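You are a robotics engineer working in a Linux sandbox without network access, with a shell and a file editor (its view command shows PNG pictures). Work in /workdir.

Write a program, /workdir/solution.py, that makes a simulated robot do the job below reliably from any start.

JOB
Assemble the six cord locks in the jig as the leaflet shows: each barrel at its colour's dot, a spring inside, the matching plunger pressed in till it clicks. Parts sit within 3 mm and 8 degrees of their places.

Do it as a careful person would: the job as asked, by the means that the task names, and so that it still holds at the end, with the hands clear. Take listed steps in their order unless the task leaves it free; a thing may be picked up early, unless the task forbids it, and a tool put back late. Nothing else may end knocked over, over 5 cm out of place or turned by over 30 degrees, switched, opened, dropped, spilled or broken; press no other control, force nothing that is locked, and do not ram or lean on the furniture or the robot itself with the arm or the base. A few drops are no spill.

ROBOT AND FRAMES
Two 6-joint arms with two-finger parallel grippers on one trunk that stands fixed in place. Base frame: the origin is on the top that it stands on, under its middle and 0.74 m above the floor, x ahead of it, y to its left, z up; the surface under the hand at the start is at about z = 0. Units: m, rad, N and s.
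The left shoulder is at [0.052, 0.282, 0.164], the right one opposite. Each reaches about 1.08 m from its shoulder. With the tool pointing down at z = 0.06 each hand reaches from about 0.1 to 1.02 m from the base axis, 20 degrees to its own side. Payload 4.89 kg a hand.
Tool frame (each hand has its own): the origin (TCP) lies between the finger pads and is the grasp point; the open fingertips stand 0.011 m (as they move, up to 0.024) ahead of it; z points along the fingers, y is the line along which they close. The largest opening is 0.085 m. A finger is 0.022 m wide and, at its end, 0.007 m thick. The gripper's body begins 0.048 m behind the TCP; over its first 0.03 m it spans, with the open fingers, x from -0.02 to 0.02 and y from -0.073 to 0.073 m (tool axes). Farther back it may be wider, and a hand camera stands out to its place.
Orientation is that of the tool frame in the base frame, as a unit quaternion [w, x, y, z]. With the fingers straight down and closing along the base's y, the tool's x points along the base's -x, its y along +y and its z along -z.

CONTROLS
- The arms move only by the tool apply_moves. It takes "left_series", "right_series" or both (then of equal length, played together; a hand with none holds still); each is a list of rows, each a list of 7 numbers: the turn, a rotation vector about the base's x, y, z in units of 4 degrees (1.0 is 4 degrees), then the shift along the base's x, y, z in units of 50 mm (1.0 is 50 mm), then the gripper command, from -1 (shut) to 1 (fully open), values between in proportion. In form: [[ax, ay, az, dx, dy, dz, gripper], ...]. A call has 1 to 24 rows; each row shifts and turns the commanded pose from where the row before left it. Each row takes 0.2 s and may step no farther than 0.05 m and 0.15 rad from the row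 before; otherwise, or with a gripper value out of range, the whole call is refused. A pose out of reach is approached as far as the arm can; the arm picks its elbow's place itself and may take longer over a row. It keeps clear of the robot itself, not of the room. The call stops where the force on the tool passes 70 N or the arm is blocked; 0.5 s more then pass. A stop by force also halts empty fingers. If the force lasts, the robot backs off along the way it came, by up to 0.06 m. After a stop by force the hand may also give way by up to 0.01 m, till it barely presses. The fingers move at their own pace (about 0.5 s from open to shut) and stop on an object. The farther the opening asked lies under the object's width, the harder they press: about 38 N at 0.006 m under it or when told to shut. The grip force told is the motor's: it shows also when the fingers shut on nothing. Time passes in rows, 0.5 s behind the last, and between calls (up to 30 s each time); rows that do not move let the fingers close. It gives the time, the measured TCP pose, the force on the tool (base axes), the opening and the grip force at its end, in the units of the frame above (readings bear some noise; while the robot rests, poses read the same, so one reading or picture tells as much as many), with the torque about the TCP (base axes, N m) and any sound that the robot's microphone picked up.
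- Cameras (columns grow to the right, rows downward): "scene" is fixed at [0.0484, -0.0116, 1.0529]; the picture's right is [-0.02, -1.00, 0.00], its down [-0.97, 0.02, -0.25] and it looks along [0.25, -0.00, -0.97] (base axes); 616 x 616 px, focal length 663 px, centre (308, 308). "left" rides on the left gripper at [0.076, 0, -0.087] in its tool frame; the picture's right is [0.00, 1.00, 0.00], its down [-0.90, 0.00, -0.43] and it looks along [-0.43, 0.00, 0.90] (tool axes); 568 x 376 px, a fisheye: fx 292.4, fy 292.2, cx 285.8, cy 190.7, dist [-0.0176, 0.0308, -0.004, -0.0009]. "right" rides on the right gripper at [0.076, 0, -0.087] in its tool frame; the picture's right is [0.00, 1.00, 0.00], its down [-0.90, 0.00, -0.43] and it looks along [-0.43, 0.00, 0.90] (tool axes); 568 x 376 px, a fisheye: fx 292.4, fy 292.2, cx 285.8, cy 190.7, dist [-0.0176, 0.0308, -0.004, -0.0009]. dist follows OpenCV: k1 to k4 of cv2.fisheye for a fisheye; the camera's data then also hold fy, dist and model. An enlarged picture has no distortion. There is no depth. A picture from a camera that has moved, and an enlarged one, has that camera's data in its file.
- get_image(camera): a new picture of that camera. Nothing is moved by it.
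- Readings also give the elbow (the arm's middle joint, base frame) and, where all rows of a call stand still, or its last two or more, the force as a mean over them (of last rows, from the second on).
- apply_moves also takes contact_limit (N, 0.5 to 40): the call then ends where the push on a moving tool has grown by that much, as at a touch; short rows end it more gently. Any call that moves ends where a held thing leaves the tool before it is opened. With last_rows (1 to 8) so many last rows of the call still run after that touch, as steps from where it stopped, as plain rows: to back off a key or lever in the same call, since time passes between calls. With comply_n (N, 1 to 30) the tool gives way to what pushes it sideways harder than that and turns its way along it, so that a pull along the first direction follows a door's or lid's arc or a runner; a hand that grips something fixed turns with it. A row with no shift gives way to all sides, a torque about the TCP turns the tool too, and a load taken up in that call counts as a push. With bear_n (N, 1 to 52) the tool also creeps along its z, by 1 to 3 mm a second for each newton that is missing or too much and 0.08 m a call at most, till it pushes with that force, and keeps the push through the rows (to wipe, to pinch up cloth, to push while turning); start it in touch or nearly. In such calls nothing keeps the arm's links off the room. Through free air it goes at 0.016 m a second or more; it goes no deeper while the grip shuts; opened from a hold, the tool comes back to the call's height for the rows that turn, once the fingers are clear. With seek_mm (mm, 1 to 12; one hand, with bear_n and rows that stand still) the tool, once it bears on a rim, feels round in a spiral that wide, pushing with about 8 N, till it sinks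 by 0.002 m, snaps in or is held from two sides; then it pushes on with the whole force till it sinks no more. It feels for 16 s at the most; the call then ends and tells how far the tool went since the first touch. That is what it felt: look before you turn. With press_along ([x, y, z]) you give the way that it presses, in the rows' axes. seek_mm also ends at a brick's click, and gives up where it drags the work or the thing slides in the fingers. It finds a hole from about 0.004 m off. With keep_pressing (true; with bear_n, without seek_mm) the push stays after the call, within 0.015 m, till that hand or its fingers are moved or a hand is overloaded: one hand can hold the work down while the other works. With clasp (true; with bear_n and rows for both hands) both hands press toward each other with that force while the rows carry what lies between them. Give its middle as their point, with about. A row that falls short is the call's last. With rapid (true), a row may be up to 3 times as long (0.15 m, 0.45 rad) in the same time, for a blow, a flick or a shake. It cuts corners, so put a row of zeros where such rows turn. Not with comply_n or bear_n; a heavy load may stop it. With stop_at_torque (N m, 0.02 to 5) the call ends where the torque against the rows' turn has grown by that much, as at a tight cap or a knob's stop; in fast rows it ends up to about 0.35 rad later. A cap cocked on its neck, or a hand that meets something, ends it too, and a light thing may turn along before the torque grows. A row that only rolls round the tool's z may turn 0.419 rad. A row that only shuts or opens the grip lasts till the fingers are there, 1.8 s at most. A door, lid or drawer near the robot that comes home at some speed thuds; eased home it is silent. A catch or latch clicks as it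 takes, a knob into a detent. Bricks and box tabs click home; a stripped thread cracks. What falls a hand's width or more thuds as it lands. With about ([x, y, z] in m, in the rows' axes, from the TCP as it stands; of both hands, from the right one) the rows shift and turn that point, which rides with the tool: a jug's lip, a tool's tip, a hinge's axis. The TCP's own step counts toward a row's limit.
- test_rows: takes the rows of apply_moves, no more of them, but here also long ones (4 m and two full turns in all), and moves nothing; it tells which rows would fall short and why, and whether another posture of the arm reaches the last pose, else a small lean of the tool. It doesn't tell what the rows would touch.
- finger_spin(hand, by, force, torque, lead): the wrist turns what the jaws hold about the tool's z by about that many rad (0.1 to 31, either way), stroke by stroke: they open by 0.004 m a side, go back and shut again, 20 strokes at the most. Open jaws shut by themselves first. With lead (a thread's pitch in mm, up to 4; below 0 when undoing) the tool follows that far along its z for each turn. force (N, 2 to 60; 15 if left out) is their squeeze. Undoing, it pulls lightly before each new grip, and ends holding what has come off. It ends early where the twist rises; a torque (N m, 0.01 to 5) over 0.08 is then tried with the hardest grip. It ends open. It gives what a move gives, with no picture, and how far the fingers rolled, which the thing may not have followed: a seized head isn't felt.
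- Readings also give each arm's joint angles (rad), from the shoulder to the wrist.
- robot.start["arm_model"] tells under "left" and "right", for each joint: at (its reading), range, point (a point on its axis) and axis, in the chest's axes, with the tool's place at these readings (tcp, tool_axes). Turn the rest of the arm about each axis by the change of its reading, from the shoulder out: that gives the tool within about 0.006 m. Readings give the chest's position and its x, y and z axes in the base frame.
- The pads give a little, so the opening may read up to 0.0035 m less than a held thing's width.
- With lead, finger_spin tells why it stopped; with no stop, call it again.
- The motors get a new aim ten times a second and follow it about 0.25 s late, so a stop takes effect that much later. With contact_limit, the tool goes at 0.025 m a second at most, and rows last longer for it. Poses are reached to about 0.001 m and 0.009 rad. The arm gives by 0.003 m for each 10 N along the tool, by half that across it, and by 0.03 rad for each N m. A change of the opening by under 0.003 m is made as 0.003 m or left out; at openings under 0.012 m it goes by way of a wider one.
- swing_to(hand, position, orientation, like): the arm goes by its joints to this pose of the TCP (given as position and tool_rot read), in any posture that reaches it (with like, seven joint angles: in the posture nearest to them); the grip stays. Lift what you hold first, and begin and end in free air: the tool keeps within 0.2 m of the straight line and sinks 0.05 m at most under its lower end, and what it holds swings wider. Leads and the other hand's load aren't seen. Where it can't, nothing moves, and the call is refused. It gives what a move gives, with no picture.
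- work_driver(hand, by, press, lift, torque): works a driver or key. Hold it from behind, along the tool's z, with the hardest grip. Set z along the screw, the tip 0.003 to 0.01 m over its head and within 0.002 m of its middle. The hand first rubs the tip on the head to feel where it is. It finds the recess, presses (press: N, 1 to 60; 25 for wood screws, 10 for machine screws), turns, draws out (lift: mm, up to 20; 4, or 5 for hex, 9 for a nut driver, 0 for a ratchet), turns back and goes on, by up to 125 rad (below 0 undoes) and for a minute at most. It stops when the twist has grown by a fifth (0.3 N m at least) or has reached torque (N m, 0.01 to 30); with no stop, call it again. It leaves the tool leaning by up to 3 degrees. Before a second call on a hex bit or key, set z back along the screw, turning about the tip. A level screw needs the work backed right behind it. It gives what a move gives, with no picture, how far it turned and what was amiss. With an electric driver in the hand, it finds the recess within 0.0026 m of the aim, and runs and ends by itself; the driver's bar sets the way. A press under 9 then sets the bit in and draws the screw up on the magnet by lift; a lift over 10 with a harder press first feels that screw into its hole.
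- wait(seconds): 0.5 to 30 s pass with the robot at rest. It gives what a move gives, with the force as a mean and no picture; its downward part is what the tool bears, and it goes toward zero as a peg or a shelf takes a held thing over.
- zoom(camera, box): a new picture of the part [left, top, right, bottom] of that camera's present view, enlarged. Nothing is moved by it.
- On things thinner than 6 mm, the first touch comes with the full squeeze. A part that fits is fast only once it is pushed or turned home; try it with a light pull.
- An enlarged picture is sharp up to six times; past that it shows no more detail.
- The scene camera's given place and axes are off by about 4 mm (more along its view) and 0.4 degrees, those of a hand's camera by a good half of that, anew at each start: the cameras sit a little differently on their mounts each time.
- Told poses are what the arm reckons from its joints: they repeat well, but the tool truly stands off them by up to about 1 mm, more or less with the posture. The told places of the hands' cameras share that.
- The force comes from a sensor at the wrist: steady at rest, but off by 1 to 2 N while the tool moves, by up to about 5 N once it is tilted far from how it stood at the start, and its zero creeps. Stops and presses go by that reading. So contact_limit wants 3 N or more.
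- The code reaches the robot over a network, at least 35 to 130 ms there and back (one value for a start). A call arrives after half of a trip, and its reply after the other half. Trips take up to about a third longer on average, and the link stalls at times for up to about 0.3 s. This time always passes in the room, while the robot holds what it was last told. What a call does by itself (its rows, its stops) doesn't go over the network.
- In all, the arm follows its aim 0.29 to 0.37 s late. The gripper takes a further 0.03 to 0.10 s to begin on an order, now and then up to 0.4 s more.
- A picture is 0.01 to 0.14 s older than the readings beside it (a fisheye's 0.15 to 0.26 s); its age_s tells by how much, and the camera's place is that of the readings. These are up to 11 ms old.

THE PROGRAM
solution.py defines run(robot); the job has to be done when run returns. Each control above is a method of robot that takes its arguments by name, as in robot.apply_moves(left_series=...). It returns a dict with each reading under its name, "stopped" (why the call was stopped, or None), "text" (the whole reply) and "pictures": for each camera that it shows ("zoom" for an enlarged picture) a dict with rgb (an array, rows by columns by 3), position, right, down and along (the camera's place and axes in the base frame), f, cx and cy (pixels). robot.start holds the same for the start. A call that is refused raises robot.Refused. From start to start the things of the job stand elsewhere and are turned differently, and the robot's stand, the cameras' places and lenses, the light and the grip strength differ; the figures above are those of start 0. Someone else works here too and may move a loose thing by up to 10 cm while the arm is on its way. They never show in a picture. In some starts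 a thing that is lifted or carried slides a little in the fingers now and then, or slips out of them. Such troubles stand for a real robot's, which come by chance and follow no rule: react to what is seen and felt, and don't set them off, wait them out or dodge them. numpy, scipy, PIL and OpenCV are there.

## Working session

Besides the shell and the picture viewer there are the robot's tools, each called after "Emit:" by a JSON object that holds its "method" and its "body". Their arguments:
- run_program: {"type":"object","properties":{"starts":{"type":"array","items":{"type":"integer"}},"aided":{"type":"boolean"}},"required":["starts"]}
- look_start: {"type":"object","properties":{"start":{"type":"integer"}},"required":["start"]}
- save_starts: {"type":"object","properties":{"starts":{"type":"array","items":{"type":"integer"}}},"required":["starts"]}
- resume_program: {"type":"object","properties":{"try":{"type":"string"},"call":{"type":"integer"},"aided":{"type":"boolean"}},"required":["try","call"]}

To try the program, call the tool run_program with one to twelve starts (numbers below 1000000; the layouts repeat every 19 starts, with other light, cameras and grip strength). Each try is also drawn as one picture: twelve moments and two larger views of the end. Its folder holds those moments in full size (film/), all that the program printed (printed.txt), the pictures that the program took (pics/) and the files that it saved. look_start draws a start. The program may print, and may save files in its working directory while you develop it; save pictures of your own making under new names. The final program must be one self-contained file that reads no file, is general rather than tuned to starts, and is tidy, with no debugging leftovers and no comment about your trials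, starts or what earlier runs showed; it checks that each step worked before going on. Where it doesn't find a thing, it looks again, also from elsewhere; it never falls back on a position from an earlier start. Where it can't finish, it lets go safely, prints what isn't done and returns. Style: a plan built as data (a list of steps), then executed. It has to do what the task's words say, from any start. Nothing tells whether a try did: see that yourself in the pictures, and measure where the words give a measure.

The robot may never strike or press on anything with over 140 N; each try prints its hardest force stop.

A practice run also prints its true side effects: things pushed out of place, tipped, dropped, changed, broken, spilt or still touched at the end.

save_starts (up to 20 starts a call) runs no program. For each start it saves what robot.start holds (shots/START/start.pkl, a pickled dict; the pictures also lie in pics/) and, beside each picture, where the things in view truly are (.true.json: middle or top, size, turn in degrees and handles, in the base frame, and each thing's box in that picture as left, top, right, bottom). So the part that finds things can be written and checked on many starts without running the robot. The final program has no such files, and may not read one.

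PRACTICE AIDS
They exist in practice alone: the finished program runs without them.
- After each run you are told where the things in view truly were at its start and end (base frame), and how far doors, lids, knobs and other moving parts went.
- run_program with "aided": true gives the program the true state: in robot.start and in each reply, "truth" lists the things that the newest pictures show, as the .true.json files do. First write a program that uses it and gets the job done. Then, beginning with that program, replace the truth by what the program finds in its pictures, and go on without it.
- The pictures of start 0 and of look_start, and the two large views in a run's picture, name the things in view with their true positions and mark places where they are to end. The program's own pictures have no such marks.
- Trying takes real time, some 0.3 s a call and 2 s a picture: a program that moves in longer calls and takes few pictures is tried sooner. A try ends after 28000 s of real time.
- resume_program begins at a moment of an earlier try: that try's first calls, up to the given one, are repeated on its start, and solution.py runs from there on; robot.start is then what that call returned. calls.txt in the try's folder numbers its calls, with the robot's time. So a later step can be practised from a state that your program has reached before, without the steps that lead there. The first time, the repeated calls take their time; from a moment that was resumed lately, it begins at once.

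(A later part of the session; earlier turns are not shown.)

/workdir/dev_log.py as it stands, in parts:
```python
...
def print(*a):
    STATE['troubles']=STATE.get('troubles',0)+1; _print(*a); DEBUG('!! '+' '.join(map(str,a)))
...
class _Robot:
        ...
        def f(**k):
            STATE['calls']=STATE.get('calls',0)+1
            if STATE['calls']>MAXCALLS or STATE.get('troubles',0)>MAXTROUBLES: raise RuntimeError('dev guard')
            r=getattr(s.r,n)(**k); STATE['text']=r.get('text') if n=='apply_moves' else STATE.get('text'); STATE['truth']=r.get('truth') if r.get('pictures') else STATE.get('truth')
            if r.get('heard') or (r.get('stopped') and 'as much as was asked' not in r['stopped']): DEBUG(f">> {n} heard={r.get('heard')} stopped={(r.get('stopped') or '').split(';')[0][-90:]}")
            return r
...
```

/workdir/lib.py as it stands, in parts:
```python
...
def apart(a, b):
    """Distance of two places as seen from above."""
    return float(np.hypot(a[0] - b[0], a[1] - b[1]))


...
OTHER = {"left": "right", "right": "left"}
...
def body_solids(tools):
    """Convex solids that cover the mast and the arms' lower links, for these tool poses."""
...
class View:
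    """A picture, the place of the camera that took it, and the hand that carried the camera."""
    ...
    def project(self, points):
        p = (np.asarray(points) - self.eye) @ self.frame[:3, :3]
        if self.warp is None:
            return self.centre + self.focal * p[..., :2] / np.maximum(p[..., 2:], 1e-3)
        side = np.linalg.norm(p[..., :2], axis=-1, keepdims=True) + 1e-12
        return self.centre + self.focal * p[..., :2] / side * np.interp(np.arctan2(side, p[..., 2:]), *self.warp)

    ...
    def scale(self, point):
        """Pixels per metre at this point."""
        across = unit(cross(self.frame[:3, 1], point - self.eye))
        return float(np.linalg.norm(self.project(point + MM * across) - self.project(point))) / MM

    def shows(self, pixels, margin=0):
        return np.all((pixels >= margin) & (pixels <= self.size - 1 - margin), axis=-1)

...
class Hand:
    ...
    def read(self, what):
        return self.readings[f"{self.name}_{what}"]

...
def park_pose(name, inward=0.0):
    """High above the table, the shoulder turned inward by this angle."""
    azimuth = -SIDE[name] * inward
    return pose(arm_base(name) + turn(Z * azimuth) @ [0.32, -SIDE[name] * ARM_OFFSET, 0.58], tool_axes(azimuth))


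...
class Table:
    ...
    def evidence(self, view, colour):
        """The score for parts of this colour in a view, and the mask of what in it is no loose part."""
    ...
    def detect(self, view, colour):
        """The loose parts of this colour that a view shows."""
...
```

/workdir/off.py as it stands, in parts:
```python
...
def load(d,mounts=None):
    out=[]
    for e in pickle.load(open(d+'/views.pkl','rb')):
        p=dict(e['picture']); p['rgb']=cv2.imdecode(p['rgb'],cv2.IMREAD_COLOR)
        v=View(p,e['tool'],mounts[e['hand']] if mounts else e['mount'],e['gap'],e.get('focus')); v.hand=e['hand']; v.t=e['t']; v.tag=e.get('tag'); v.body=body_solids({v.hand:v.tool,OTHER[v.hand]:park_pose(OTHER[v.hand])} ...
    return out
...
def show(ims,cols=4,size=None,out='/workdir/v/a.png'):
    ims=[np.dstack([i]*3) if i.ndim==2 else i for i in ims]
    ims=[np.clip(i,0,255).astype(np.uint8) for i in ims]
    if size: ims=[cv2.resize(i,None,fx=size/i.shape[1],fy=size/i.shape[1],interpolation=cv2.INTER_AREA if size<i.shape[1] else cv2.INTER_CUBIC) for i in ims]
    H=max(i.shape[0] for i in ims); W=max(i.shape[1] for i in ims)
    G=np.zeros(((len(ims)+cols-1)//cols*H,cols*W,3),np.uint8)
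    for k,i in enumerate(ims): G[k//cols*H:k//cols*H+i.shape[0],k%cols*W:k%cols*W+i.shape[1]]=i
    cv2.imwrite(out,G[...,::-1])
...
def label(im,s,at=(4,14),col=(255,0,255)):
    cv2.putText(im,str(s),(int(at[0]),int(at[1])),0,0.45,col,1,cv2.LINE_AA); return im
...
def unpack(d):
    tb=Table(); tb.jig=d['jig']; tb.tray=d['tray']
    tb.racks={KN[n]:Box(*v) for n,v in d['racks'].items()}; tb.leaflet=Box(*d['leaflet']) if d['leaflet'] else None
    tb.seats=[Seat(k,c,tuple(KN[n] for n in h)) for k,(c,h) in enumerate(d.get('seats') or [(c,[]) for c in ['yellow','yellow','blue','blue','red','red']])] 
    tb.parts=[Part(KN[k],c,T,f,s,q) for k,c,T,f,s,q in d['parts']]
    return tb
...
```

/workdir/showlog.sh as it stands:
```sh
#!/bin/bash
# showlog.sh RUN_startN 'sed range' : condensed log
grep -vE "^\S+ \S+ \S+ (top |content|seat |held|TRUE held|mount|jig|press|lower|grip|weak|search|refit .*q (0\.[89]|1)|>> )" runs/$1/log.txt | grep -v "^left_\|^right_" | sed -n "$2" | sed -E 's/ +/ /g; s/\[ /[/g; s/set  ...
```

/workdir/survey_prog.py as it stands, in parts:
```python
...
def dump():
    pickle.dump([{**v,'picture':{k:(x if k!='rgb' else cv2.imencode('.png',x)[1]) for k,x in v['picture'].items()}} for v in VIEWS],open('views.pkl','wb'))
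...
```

```bash
cd /workdir
./showlog.sh 030_start60 '/DROP yellow plunger/,$p' 125 | grep -v "TRUE" | grep -E "!!|inspect|drag|DROP|survey|STAGE" | sed 's/ x \[[^]]*\]//' | awk '{k=$0; sub(/^\[[^]]*\] /,"",k); if(!(s[k]++)) print}' | head -36; echo == 71;  ./showlog.sh 030_start71 '/DROP steel/,$p' 125 | grep -E "!!|inspect st|drag|DROP|survey" | sed 's/ x \[[^]]*\]//' | head -26
```

```text
[889 v132 c622] DROP yellow plunger at [361.2 -144.9 110. ]
[893 v132 c624] !! plunger in seat 2: it is not in the fingers
[929 v142 c655] survey 10 views 5 parts lacking []
[944 v144 c662] inspect yellow plunger -> yellow plunger [431.6 -179.4 6.8] axis [-6. 7.8 1.7] q 0.95
[944 v144 c662] !! plunger in seat 2: the yellow plunger cannot be gripped where it lies
[952 v146 c668] inspect yellow plunger -> yellow plunger [431.4 -179.6 6.5] axis [-6. 7.8 1.8] q 0.98
[952 v146 c668] drag yellow plunger right c3.0 0/0 by [-25. 0. 1.]
[970 v147 c677] dragged [1.2 1.5 9. ] [-2.4, 3.4, 12.9] gap 0.0137
[1028 v160 c721] inspect yellow plunger -> yellow plunger [434.7 -184.9 6.9] axis [-1.9 9.7 1.7] q 0.95
[1028 v160 c721] drag yellow plunger right c4.8 -180/20 by [-25. 0. 1.]
[1053 v161 c731] dragged [-13.2 -0.2 0.7] [0.1, 2.2, -1.9] gap 0.0116
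[1097 v172 c767] survey 10 views 4 parts lacking [('plunger', 'yellow')]
[1624 v266 c1077] !! plunger in seat 2: no yellow plunger is to be found
[2107 v373 c1411] inspect blue plunger -> blue plunger [396.2 -284.5 6.7] axis [9.8 0. 1.7] q 0.93
[2107 v373 c1411] blue plunger for 2 at [396.2 -284.5 6.7] right c2.5 0/0>-43/-0 STAGE
[2139 v376 c1432] inspect blue plunger -> blue plunger [432.5 -337.6 6.9] axis [7.7 -6.2 1.7] q 0.94
[2154 v377 c1443] !! plunger in seat 3: it is not in the fingers
[2210 v390 c1484] inspect blue plunger -> blue plunger [477.8 -330.5 9.3] axis [-4.9 -8.4 2.1] q 0.95
[2280 v396 c1532] inspect blue plunger -> blue plunger [229.6 -183.8 6.6] axis [-5.9 -7.9 1.7] q 0.95
[2280 v396 c1532] blue plunger for 3 at [229.6 -183.8 6.6] right c2.9 -126/0>-1/-0 STAGE
[2303 v397 c1544] DROP blue plunger at [232. -182.7 85. ]
[2307 v397 c1546] !! plunger in seat 4: it is not in the fingers
[2344 v407 c1578] survey 10 views 3 parts lacking [('plunger', 'yellow')]
[2364 v410 c1588] inspect blue plunger -> blue plunger [283.8 -226.4 7.2] axis [7.9 5.9 1.6] q 0.90
[2384 v411 c1599] DROP blue plunger at [327.2 -25.9 110.1]
[2438 v424 c1641] inspect blue plunger -> blue plunger [305.4 -45. 10.7] axis [-8.9 4.1 -2. ] q 0.92
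[2438 v424 c1641] !! plunger in seat 4: the blue plunger cannot be gripped where it lies
[2450 v426 c1647] inspect blue plunger -> blue plunger [304.4 -45.9 10.1] axis [-8.1 5.6 -1.9] q 0.90
[2450 v426 c1647] drag blue plunger left c2.6 0/-40 by [0. -25. 1.]
[2466 v427 c1654] !! plunger in seat 4: the fingers met something 4 mm too early
[2476 v429 c1662] inspect blue plunger -> blue plunger [304.4 -44.8 12.5] axis [-6.6 4.9 -5.7] q 0.92
[2476 v429 c1662] drag blue plunger left c1.8 -180/20 by [-0. -25. 1.]
[2498 v430 c1672] dragged [-1.3 -3.9 1.1] [-0.6, -0.8, 1.5] gap 0.0188
[2520 v433 c1685] inspect blue plunger -> blue plunger [298.6 -46.8 11.5] axis [-0. -0. -10.] q 0.89
[2520 v433 c1685] drag blue plunger right c3.9 0/-20 by [0. -25. 1.]
[2545 v434 c1695] dragged [1. -25.8 1.6] [0.0, 2.5, -1.8] gap 0.0116
== 71
[490 v81 c338] DROP steel spring at [280.6 69.1 96.1]
[492 v81 c340] !! spring in seat 3: it is not in the fingers
[530 v91 c371] survey 10 views 10 parts lacking [('spring', 'steel')]
[828 v141 c565] DROP steel spring at [259.1 122. 96.7]
[830 v141 c567] !! spring in seat 5: it is not in the fingers
[867 v151 c598] survey 10 views 9 parts lacking [('spring', 'steel')]
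[967 v170 c669] inspect steel spring -> steel spring [-42.1 10.2 8. ] axis [0. 0. 10.] q 0.00
[967 v170 c669] !! spring in seat 6: the steel spring is not where it seemed to be
[1006 v180 c700] survey 10 views 7 parts lacking [('spring', 'steel')]
[1254 v224 c845] inspect steel spring -> steel spring [200.8 121.2 19.9] axis [9.9 1.1 0. ] q 0.71
[1296 v227 c866] inspect steel spring -> steel spring [132.4 121.3 8. ] axis [0. -0. 10.] q 0.90
[1314 v228 c877] DROP steel spring at [160.8 131.7 87.7]
[1319 v228 c879] !! spring in seat 6: it is not in the fingers
[1357 v238 c910] survey 10 views 7 parts lacking [('spring', 'steel')]
[1815 v321 c1176] !! spring in seat 6: no steel spring is to be found
[1853 v331 c1207] survey 10 views 7 parts lacking [('spring', 'steel')]
[2113 v381 c1363] inspect steel spring -> steel spring [-32.6 25.3 8. ] axis [0. 0. 10.] q 0.00
[2113 v381 c1363] !! spring in seat 6: the steel spring is not where it seemed to be
[2156 v391 c1395] survey 10 views 8 parts lacking [('spring', 'steel')]
[2210 v402 c1430] inspect steel spring -> steel spring [157.3 116.9 3.8] axis [2.1 9.8 -0. ] q 0.74
[2255 v405 c1451] inspect steel spring -> steel spring [129.7 120.1 7.9] axis [-0. 0. 10.] q 0.88
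[2272 v406 c1462] DROP steel spring at [129.4 120.4 85.4]
[2279 v406 c1464] !! spring in seat 6: it is not in the fingers
[2317 v416 c1495] survey 10 views 8 parts lacking [('spring', 'steel')]
[2790 v501 c1768] inspect steel spring -> steel spring [129.3 120.7 3.9] axis [-9.8 1.8 0. ] q 0.74
[2840 v504 c1790] inspect steel spring -> steel spring [130.6 120.3 7.9] axis [-0. 0. 10.] q 0.88
```

```bash
cd /workdir && cat > t17.py <<'EOF'
exec(open('off.py').read())
def DEBUG(s): pass
out=[]
for d in sorted(glob.glob('runs/030_*')):
    E=pickle.load(open(d+'/views.pkl','rb')); seen=Counter()
    for k,e in enumerate(E):
        if e['tag'] not in('survey','search') or not e['truth'] or e['table']['jig'] is None: continue
        for t in e['truth']:
            if 'spring' in t['name'] and 'holder' not in t['name'] and (t.get('tilt') or 0)%180>30 and (t.get('tilt') or 0)<150:
                key=(tuple(np.round(t['centre'],2)),e['tag'])
                p=dict(e['picture']); p['rgb']=cv2.imdecode(p['rgb'],cv2.IMREAD_COLOR)
                v=View(p,e['tool'],e['mount'],e['gap'],e['focus'])
                if seen[key]>=2 or not v.shows(v.project(np.array(t['centre'])),30): continue
                seen[key]+=1; out.append((d,k,e,t))
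pickle.dump(out,open('/tmp/lying.pkl','wb')); print(len(out))
EOF
python t17.py; cat > t18.py <<'EOF'
exec(open('off.py').read())
def DEBUG(s): pass
ims=[]; hit=Counter()
for d,k,e,t in pickle.load(open('/tmp/lying.pkl','rb')):
    p=dict(e['picture']); p['rgb']=cv2.imdecode(p['rgb'],cv2.IMREAD_COLOR); v=View(p,e['tool'],e['mount'],e['gap'],e['focus']); tb=unpack(e['table'])
    v.body=body_solids({e['hand']:v.tool,OTHER[e['hand']]:park_pose(OTHER[e['hand']])})
    c=np.array(t['centre']); F=tb.detect(v,'steel'); ok=any(apart(f.place,c)<0.012 for f in F); hit[e['tag'],ok]+=1
    s,h=tb.evidence(v,'steel'); x,y=v.project(c); r=0.018*v.scale(c); M=np.array([[60/r,0,60-x*60/r],[0,60/r,60-y*60/r]])
    a=cv2.warpAffine(v.rgb,M,(120,120),flags=cv2.INTER_CUBIC); b=cv2.warpAffine(np.dstack([s*255,s*255,np.maximum(s,h*.5)*255]).astype(np.uint8),M,(120,120))
    ims.append(label(np.hstack([a,b]).copy(),f"{d[-2:]}/{k} {e['tag'][:3]} {'OK' if ok else 'miss'} n{len(F)}",col=(0,255,0) if ok else (255,0,255)))
print(hit); show(ims[:48],6)
EOF
python t18.py
```

```text
49
Counter({('search', False): 21, ('survey', False): 19, ('search', True): 5, ('survey', True): 4})
```

View /workdir/v/a.png

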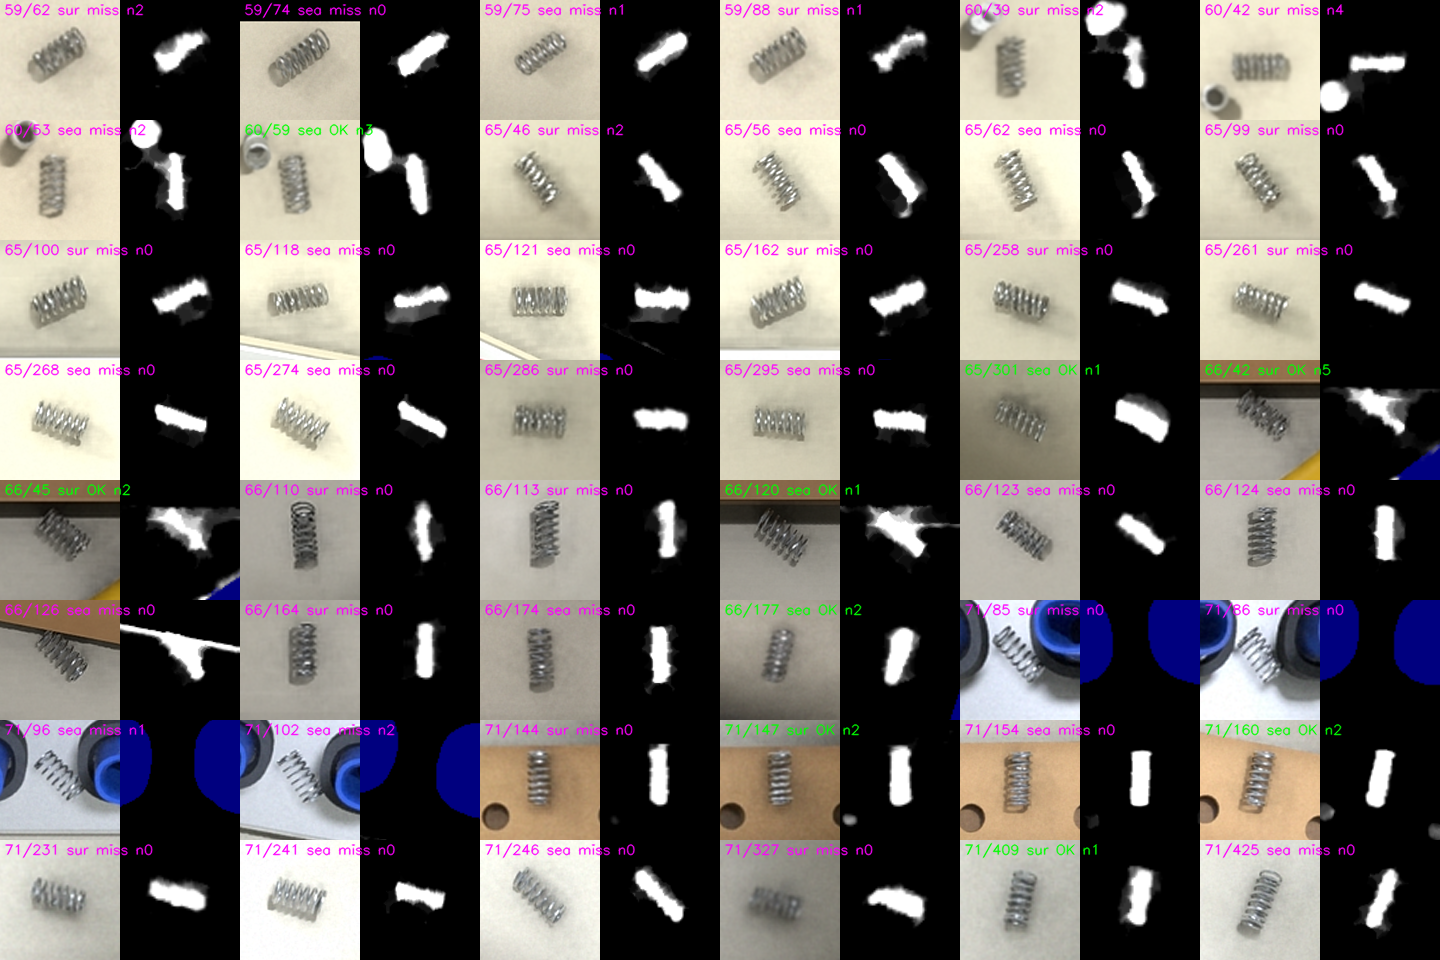

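```bash
cd /workdir && cat build.sh && wc -l src/*.py
```

```text
#!/bin/bash
# build.sh [extra files...]: solution.py = modules + extras
cat src/[a-z]_*.py "$@" > solution.py
cat src/[a-z]_*.py > lib.py
  133 src/a_core.py
  117 src/b_body.py
   72 src/c_camera.py
  135 src/d_motion.py
  149 src/e_fit.py
  123 src/f_parts.py
  253 src/g_table.py
  151 src/h_close.py
  308 src/i_plan.py
  490 src/j_work.py
 1931 total
```

```bash
cd /workdir && cat src/a_core.py src/b_body.py src/c_camera.py
```

```text
"""Assembles six cord locks in their jig: barrels, then springs, then plungers.

The hand cameras survey the table.  Each part is then looked at closely, gripped
in a way that suits both its place and its seat, measured in the fingers, set in
by feel and checked.  Units are m, rad and N; poses are 4x4 matrices.
"""
from collections import Counter
from collections.abc import Callable
from contextlib import suppress
from dataclasses import dataclass, field, replace
from functools import lru_cache, partial
from itertools import combinations, product

import cv2
import numpy as np
from scipy.ndimage import binary_fill_holes, map_coordinates
from scipy.spatial.transform import Rotation

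MM = 1e-3
DEG = np.pi / 180
X, Y, Z = np.eye(3)


class Trouble(Exception):
    """A step went wrong in a way that a new attempt may mend."""


# ---------------------------------------------------------------- geometry

def turn(vector):
    return Rotation.from_rotvec(vector).as_matrix()


def rotvec(matrix):
    return Rotation.from_matrix(matrix).as_rotvec()


def pose(place=(0, 0, 0), axes=None):
    out = np.eye(4)
    out[:3, 3] = place
    if axes is not None:
        out[:3, :3] = axes
    return out


def inverse(T):
    return pose(-T[:3, :3].T @ T[:3, 3], T[:3, :3].T)


def carry(T, points):
    return np.asarray(points) @ T[:3, :3].T + T[:3, 3]


def shifted(T, step):
    return pose(T[:3, 3] + step, T[:3, :3])


def unit(v):
    return v / (np.linalg.norm(v, axis=-1, keepdims=True) + 1e-12)


def cross(a, b):
    return np.array([a[1] * b[2] - a[2] * b[1], a[2] * b[0] - a[0] * b[2], a[0] * b[1] - a[1] * b[0]])


def wrap(angle):
    return (angle + np.pi) % (2 * np.pi) - np.pi


def heading(v):
    return np.arctan2(v[1], v[0])


def apart(a, b):
    """Distance of two places as seen from above."""
    return float(np.hypot(a[0] - b[0], a[1] - b[1]))


def tool_axes(yaw, lean=0.0):
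    """Fingers down, camera toward -x at yaw 0.  A positive lean raises the camera's side."""
    return turn(Z * yaw) @ turn(Y * lean) @ np.diag([-1.0, 1.0, -1.0])


@dataclass
class Box:
    """An obstacle: a box with rounded edges."""
    frame: np.ndarray
    half: tuple
    radius: float = 0.0

    def distance(self, points):
        return Crowd([self]).distances(points)[0].reshape(np.shape(points)[:-1])

    def corners(self):
        signs = np.array([[x, y, z] for x in (-1, 1) for y in (-1, 1) for z in (-1, 1)])
        return carry(self.frame, signs * self.half)


def capsule(a, b, radius):
    a, b = np.asarray(a, float), np.asarray(b, float)
    z = unit(b - a)
    x = unit(cross(z, X if abs(z[0]) < 0.9 else Y))
    return Box(pose((a + b) / 2, np.c_[x, cross(z, x), z]), (radius, radius, np.linalg.norm(b - a) / 2 + radius), radius)


class Crowd:
    """Many boxes, asked all at once."""

    def __init__(self, boxes):
        self.frames = np.array([box.frame for box in boxes])
        self.halves = np.array([box.half for box in boxes])[:, None]
        self.radii = np.array([box.radius for box in boxes])[:, None]

    def distances(self, points, which=slice(None)):
        frames, radii = self.frames[which], self.radii[which]
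        q = np.abs((points - frames[:, None, :3, 3]) @ frames[:, :3, :3]) - self.halves[which] + radii[..., None]
        return np.linalg.norm(np.maximum(q, 0), axis=-1) + np.minimum(q.max(-1), 0) - radii

    def clearance(self, balls, far=0.03):
        """The least gap to these balls (rows of x, y, z, radius), capped at far."""
        middle = (balls[:, :3].min(0) + balls[:, :3].max(0)) / 2
        spread = np.max(np.linalg.norm(balls[:, :3] - middle, axis=1) + balls[:, 3])
        near = self.distances(middle)[:, 0] < spread + far
        return float(np.min(self.distances(balls[:, :3], near) - balls[:, 3], initial=far))


def balls_along(a, b, radius, spacing):
    count = max(2, int(np.ceil(np.linalg.norm(np.subtract(b, a)) / spacing)) + 1)
    return np.c_[np.linspace(a, b, count), np.full(count, radius)]


def carry_balls(T, balls):
    return np.c_[carry(T, balls[:, :3]), balls[:, 3]]


# ---------------------------------------------------------------- the robot's shape

SIDE = {"left": 1, "right": -1}
OTHER = {"left": "right", "right": "left"}
FULL_GAP = 0.085
PAD_HALF, PAD_LENGTH, PAD_THICK, PAD_CORNER = 0.011, 0.03735, 0.0066, 0.0048
UPPER_ARM, FOREARM, ARM_OFFSET, WRIST_LINK, TOOL_LENGTH, SHOULDER_Z = 0.425, 0.392, 0.134, 0.1, 0.242, 0.163
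JOINT_RANGE = np.array([[-2.96, 2.96], [-1.65, 1.95], [0.04, 2.86], [-1.15, 4.76], [0.0, 2.96], [-3.05, 3.05]])
MAST = [Box(pose((0, 0, 0.02)), (0.05, 0.05, 0.06), 0.04),
        Box(pose((-0.025, 0, 0.089)), (0.095, 0.026, 0.011)),
        capsule((0, 0, 0.1), (-0.165, 0, 0.85), 0.02),
        Box(pose((-0.12, 0, 0.88)), (0.08, 0.07, 0.07), 0.02)]


def tip(gap):
    """How far the fingertips stand ahead of the TCP at this opening."""
    return np.sqrt(0.0575 ** 2 - (gap / 2 - 0.0057) ** 2) - 0.0331


def pad_outline(gap):
    """The corners of a pad's face as (x, z) in the tool frame."""
    arc = np.linspace(0, np.pi / 2, 6)
    corner = np.c_[PAD_HALF - PAD_CORNER * (1 - np.cos(arc)), tip(gap) - PAD_CORNER * (1 - np.sin(arc))]
    root = tip(gap) - PAD_LENGTH
    return np.vstack([[[PAD_HALF, root]], corner, corner[::-1] * [-1, 1], [[-PAD_HALF, root]]])


@lru_cache(maxsize=None)
def hand_balls(gap):
    """The gripper and its camera as balls in the tool frame."""
    y, end, outline = gap / 2, tip(gap), pad_outline(gap)
    finger = [balls_along((a[0], face, a[1]), (b[0], face, b[1]), 0, 0.005)
              for a, b in zip(outline, outline[1:]) for face in (y, y + PAD_THICK)]
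    for x in (-0.0045, 0.0045):
        finger.append(balls_along((x, y + 0.0095, end - 0.007), (x, y + 0.0095, end - 0.04), 0.0035, 0.005))
    for x in (-0.013, 0, 0.013):
        finger.append(balls_along((x, y + 0.007, end - 0.044), (x, 0.013, -0.064), 0.0075, 0.01))
    for x in (-0.008, 0.008):
        finger.append(balls_along((x, y + 0.025, end - 0.05), (x, 0.056 + 0.09 * gap, -0.076 - 0.2 * gap), 0.008, 0.01))
    finger = np.vstack(finger)
    body = [balls_along((0, -0.022, -0.068), (0, 0.022, -0.068), 0.022, 0.015),
            balls_along((0, 0, -0.11), (0, 0, -0.15), 0.043, 0.02),
            balls_along((0.082, -0.006, -0.099), (0.082, 0.006, -0.099), 0.019, 0.012),
            balls_along((0.04, 0, -0.12), (0.07, 0, -0.105), 0.009, 0.01),
            balls_along((-0.044, 0, -0.092), (-0.044, 0, -0.11), 0.021, 0.01)]
    return np.vstack([finger, finger * [1, -1, 1, 1], *body])


def arm_base(name):
    return np.array([0.06, 0.42 * SIDE[name], 0])


def arm_posture(name, T):
    """Joint angles and link capsules (from, to, radius) for a tool pose, or None out of reach."""
    side, base = SIDE[name], arm_base(name)
    along = T[:3, 2]
    wrist = T[:3, 3] - TOOL_LENGTH * along
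    if apart(wrist, base) < ARM_OFFSET + 0.01:
        return None
    azimuth = heading(wrist - base) + side * np.arcsin(ARM_OFFSET / apart(wrist, base))
    out = np.array([np.cos(azimuth), np.sin(azimuth), 0])
    inward = -side * cross(Z, out)
    link = unit(-side * cross(along, inward))
    hub = base + Z * SHOULDER_Z
    reach = wrist - WRIST_LINK * link - hub
    r, h = reach @ out, reach[2]
    bend = (r * r + h * h - UPPER_ARM ** 2 - FOREARM ** 2) / (2 * UPPER_ARM * FOREARM)
    if abs(bend) > 1:
        return None
    elbow = np.arccos(bend)
    lift = np.arctan2(r, h) - np.arctan2(FOREARM * np.sin(elbow), UPPER_ARM + FOREARM * bend)
    pitch = lift + elbow - np.arctan2(-link[2], link @ out)
    roll = side * np.arctan2(cross(link, T[:3, 0]) @ along, -link @ T[:3, 0])
    joints = np.array([-side * wrap(azimuth), lift, elbow, wrap(pitch - 1.8) + 1.8,
                       np.arccos(np.clip(along @ inward, -1, 1)), roll])
    knee = hub + UPPER_ARM * (np.sin(lift) * out + np.cos(lift) * Z)
    root = hub + r * out + h * Z
    links = [(base + 0.06 * Z, hub + 0.02 * Z, 0.062),
             (hub + 0.04 * inward, hub + 0.15 * inward, 0.062),
             (hub + 0.138 * inward, knee + 0.138 * inward, 0.052),
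             (knee + 0.02 * inward, knee + 0.15 * inward, 0.06),
             (knee + 0.007 * inward, root + 0.007 * inward, 0.042),
             (root - 0.01 * inward, root + 0.12 * inward, 0.042),
             (root + ARM_OFFSET * inward - 0.015 * link, wrist, 0.042),
             (wrist - 0.02 * along, wrist + 0.09 * along, 0.042)]
    return joints, links


def joint_margin(joints):
    return float(min(np.min(joints - JOINT_RANGE[:, 0]), np.min(JOINT_RANGE[:, 1] - joints)))


def body_solids(tools):
    """Convex solids that cover the mast and the arms' lower links, for these tool poses."""
    globe = unit(np.array([v for v in product((-1, 0, 1), repeat=3) if any(v)], float)) * 1.1
    rim = turn(np.outer(np.arange(16), Z) * np.pi / 8) @ X
    solids = [MAST[1].corners(), np.vstack([0.047 * rim, 0.04 * rim + 0.03 * Z])]
    for name, T in tools.items():
        solids.append(arm_base(name) + np.vstack([0.078 * rim, 0.065 * rim + 0.1 * Z]))
        solids += [np.vstack([a + radius * globe, b + radius * globe]) for a, b, radius in arm_posture(name, T)[1][:4]]
    return solids


def link_balls(links):
    share = np.linspace(0, 1, 9)[:, None]
    return np.vstack([np.c_[a + share * (b - a), np.full(len(share), radius)] for a, b, radius in links])


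def link_gap(balls, links):
    """The least gap between balls and links."""
    gaps = []
    for a, b, radius in links:
        share = np.clip((balls[:, :3] - a) @ (b - a) / ((b - a) @ (b - a)), 0, 1)
        gaps.append(np.min(np.linalg.norm(balls[:, :3] - a - share[:, None] * (b - a), axis=1) - balls[:, 3]) - radius)
    return min(gaps)


# ---------------------------------------------------------------- cameras

CAMERA_TILT = np.arctan2(0.4305, 0.9026)
CAMERA_MOUNT = pose((0.076, 0, -0.087), turn(Y * -CAMERA_TILT) @ np.array([Y, -X, Z]).T)


class View:
    """A picture, the place of the camera that took it, and the hand that carried the camera."""

    def __init__(self, picture, tool, mount, gap, focus=None):
        self.picture, self.tool, self.mount, self.gap = picture, tool, mount, gap
        self.rgb = picture["rgb"]
        self.size = np.array(self.rgb.shape[1::-1])
        self.focal = np.array([picture["f"], picture.get("fy", picture["f"])])
        self.centre = np.array([picture["cx"], picture["cy"]])
        self.warp = None
        if picture.get("model") == "fisheye":
            angle = np.linspace(0, 1.45, 146)
            self.warp = angle, angle * np.polyval([*picture["dist"][::-1], 1], angle ** 2)
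        self.frame = tool @ mount
        self.eye = self.frame[:3, 3]
        self.focus = self.at_height(self.size / 2, 0) if focus is None else focus
        self.body, self.layers = [], {}

    def project(self, points):
        p = (np.asarray(points) - self.eye) @ self.frame[:3, :3]
        if self.warp is None:
            return self.centre + self.focal * p[..., :2] / np.maximum(p[..., 2:], 1e-3)
        side = np.linalg.norm(p[..., :2], axis=-1, keepdims=True) + 1e-12
        return self.centre + self.focal * p[..., :2] / side * np.interp(np.arctan2(side, p[..., 2:]), *self.warp)

    def rays(self, pixels):
        p = (np.asarray(pixels, float) - self.centre) / self.focal
        ahead = np.ones_like(p[..., :1])
        if self.warp is not None:
            side = np.linalg.norm(p, axis=-1, keepdims=True) + 1e-12
            angle = np.interp(side, *self.warp[::-1])
            p, ahead = p / side * np.sin(angle), np.cos(angle)
        return unit(np.concatenate([p, ahead], -1)) @ self.frame[:3, :3].T

    def at_height(self, pixels, z):
        """Where the rays through these pixels come down to the height z."""
        rays = self.rays(pixels)
        return self.eye + rays * (z - self.eye[2]) / np.minimum(rays[..., 2:], -1e-3)

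    def scale(self, point):
        """Pixels per metre at this point."""
        across = unit(cross(self.frame[:3, 1], point - self.eye))
        return float(np.linalg.norm(self.project(point + MM * across) - self.project(point))) / MM

    def shows(self, pixels, margin=0):
        return np.all((pixels >= margin) & (pixels <= self.size - 1 - margin), axis=-1)

    def mask(self, solids, grow=0):
        """The pixels that these convex solids (arrays of corners) cover."""
        out = np.zeros(self.rgb.shape[:2], np.uint8)
        for solid in solids:
            ahead = solid[(solid - self.eye) @ self.frame[:3, 2] > 0.01]
            if len(ahead) > 2:
                hull = cv2.convexHull(np.clip(self.project(ahead), -2e4, 2e4).astype(np.float32))
                cv2.fillConvexPoly(out, np.round(hull * 8).astype(np.int32), 1, cv2.LINE_8, 3)
        if grow:
            out = cv2.dilate(out, cv2.getStructuringElement(cv2.MORPH_ELLIPSE, (2 * grow + 1,) * 2))
        return out

    def sample(self, image, pixels):
        where = [pixels[..., 1], pixels[..., 0]]
        if image.ndim == 2:
            return map_coordinates(image, where, order=1, mode="nearest", output=np.float32)
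        return np.stack([self.sample(image[..., k], pixels) for k in range(image.shape[2])], -1)
```

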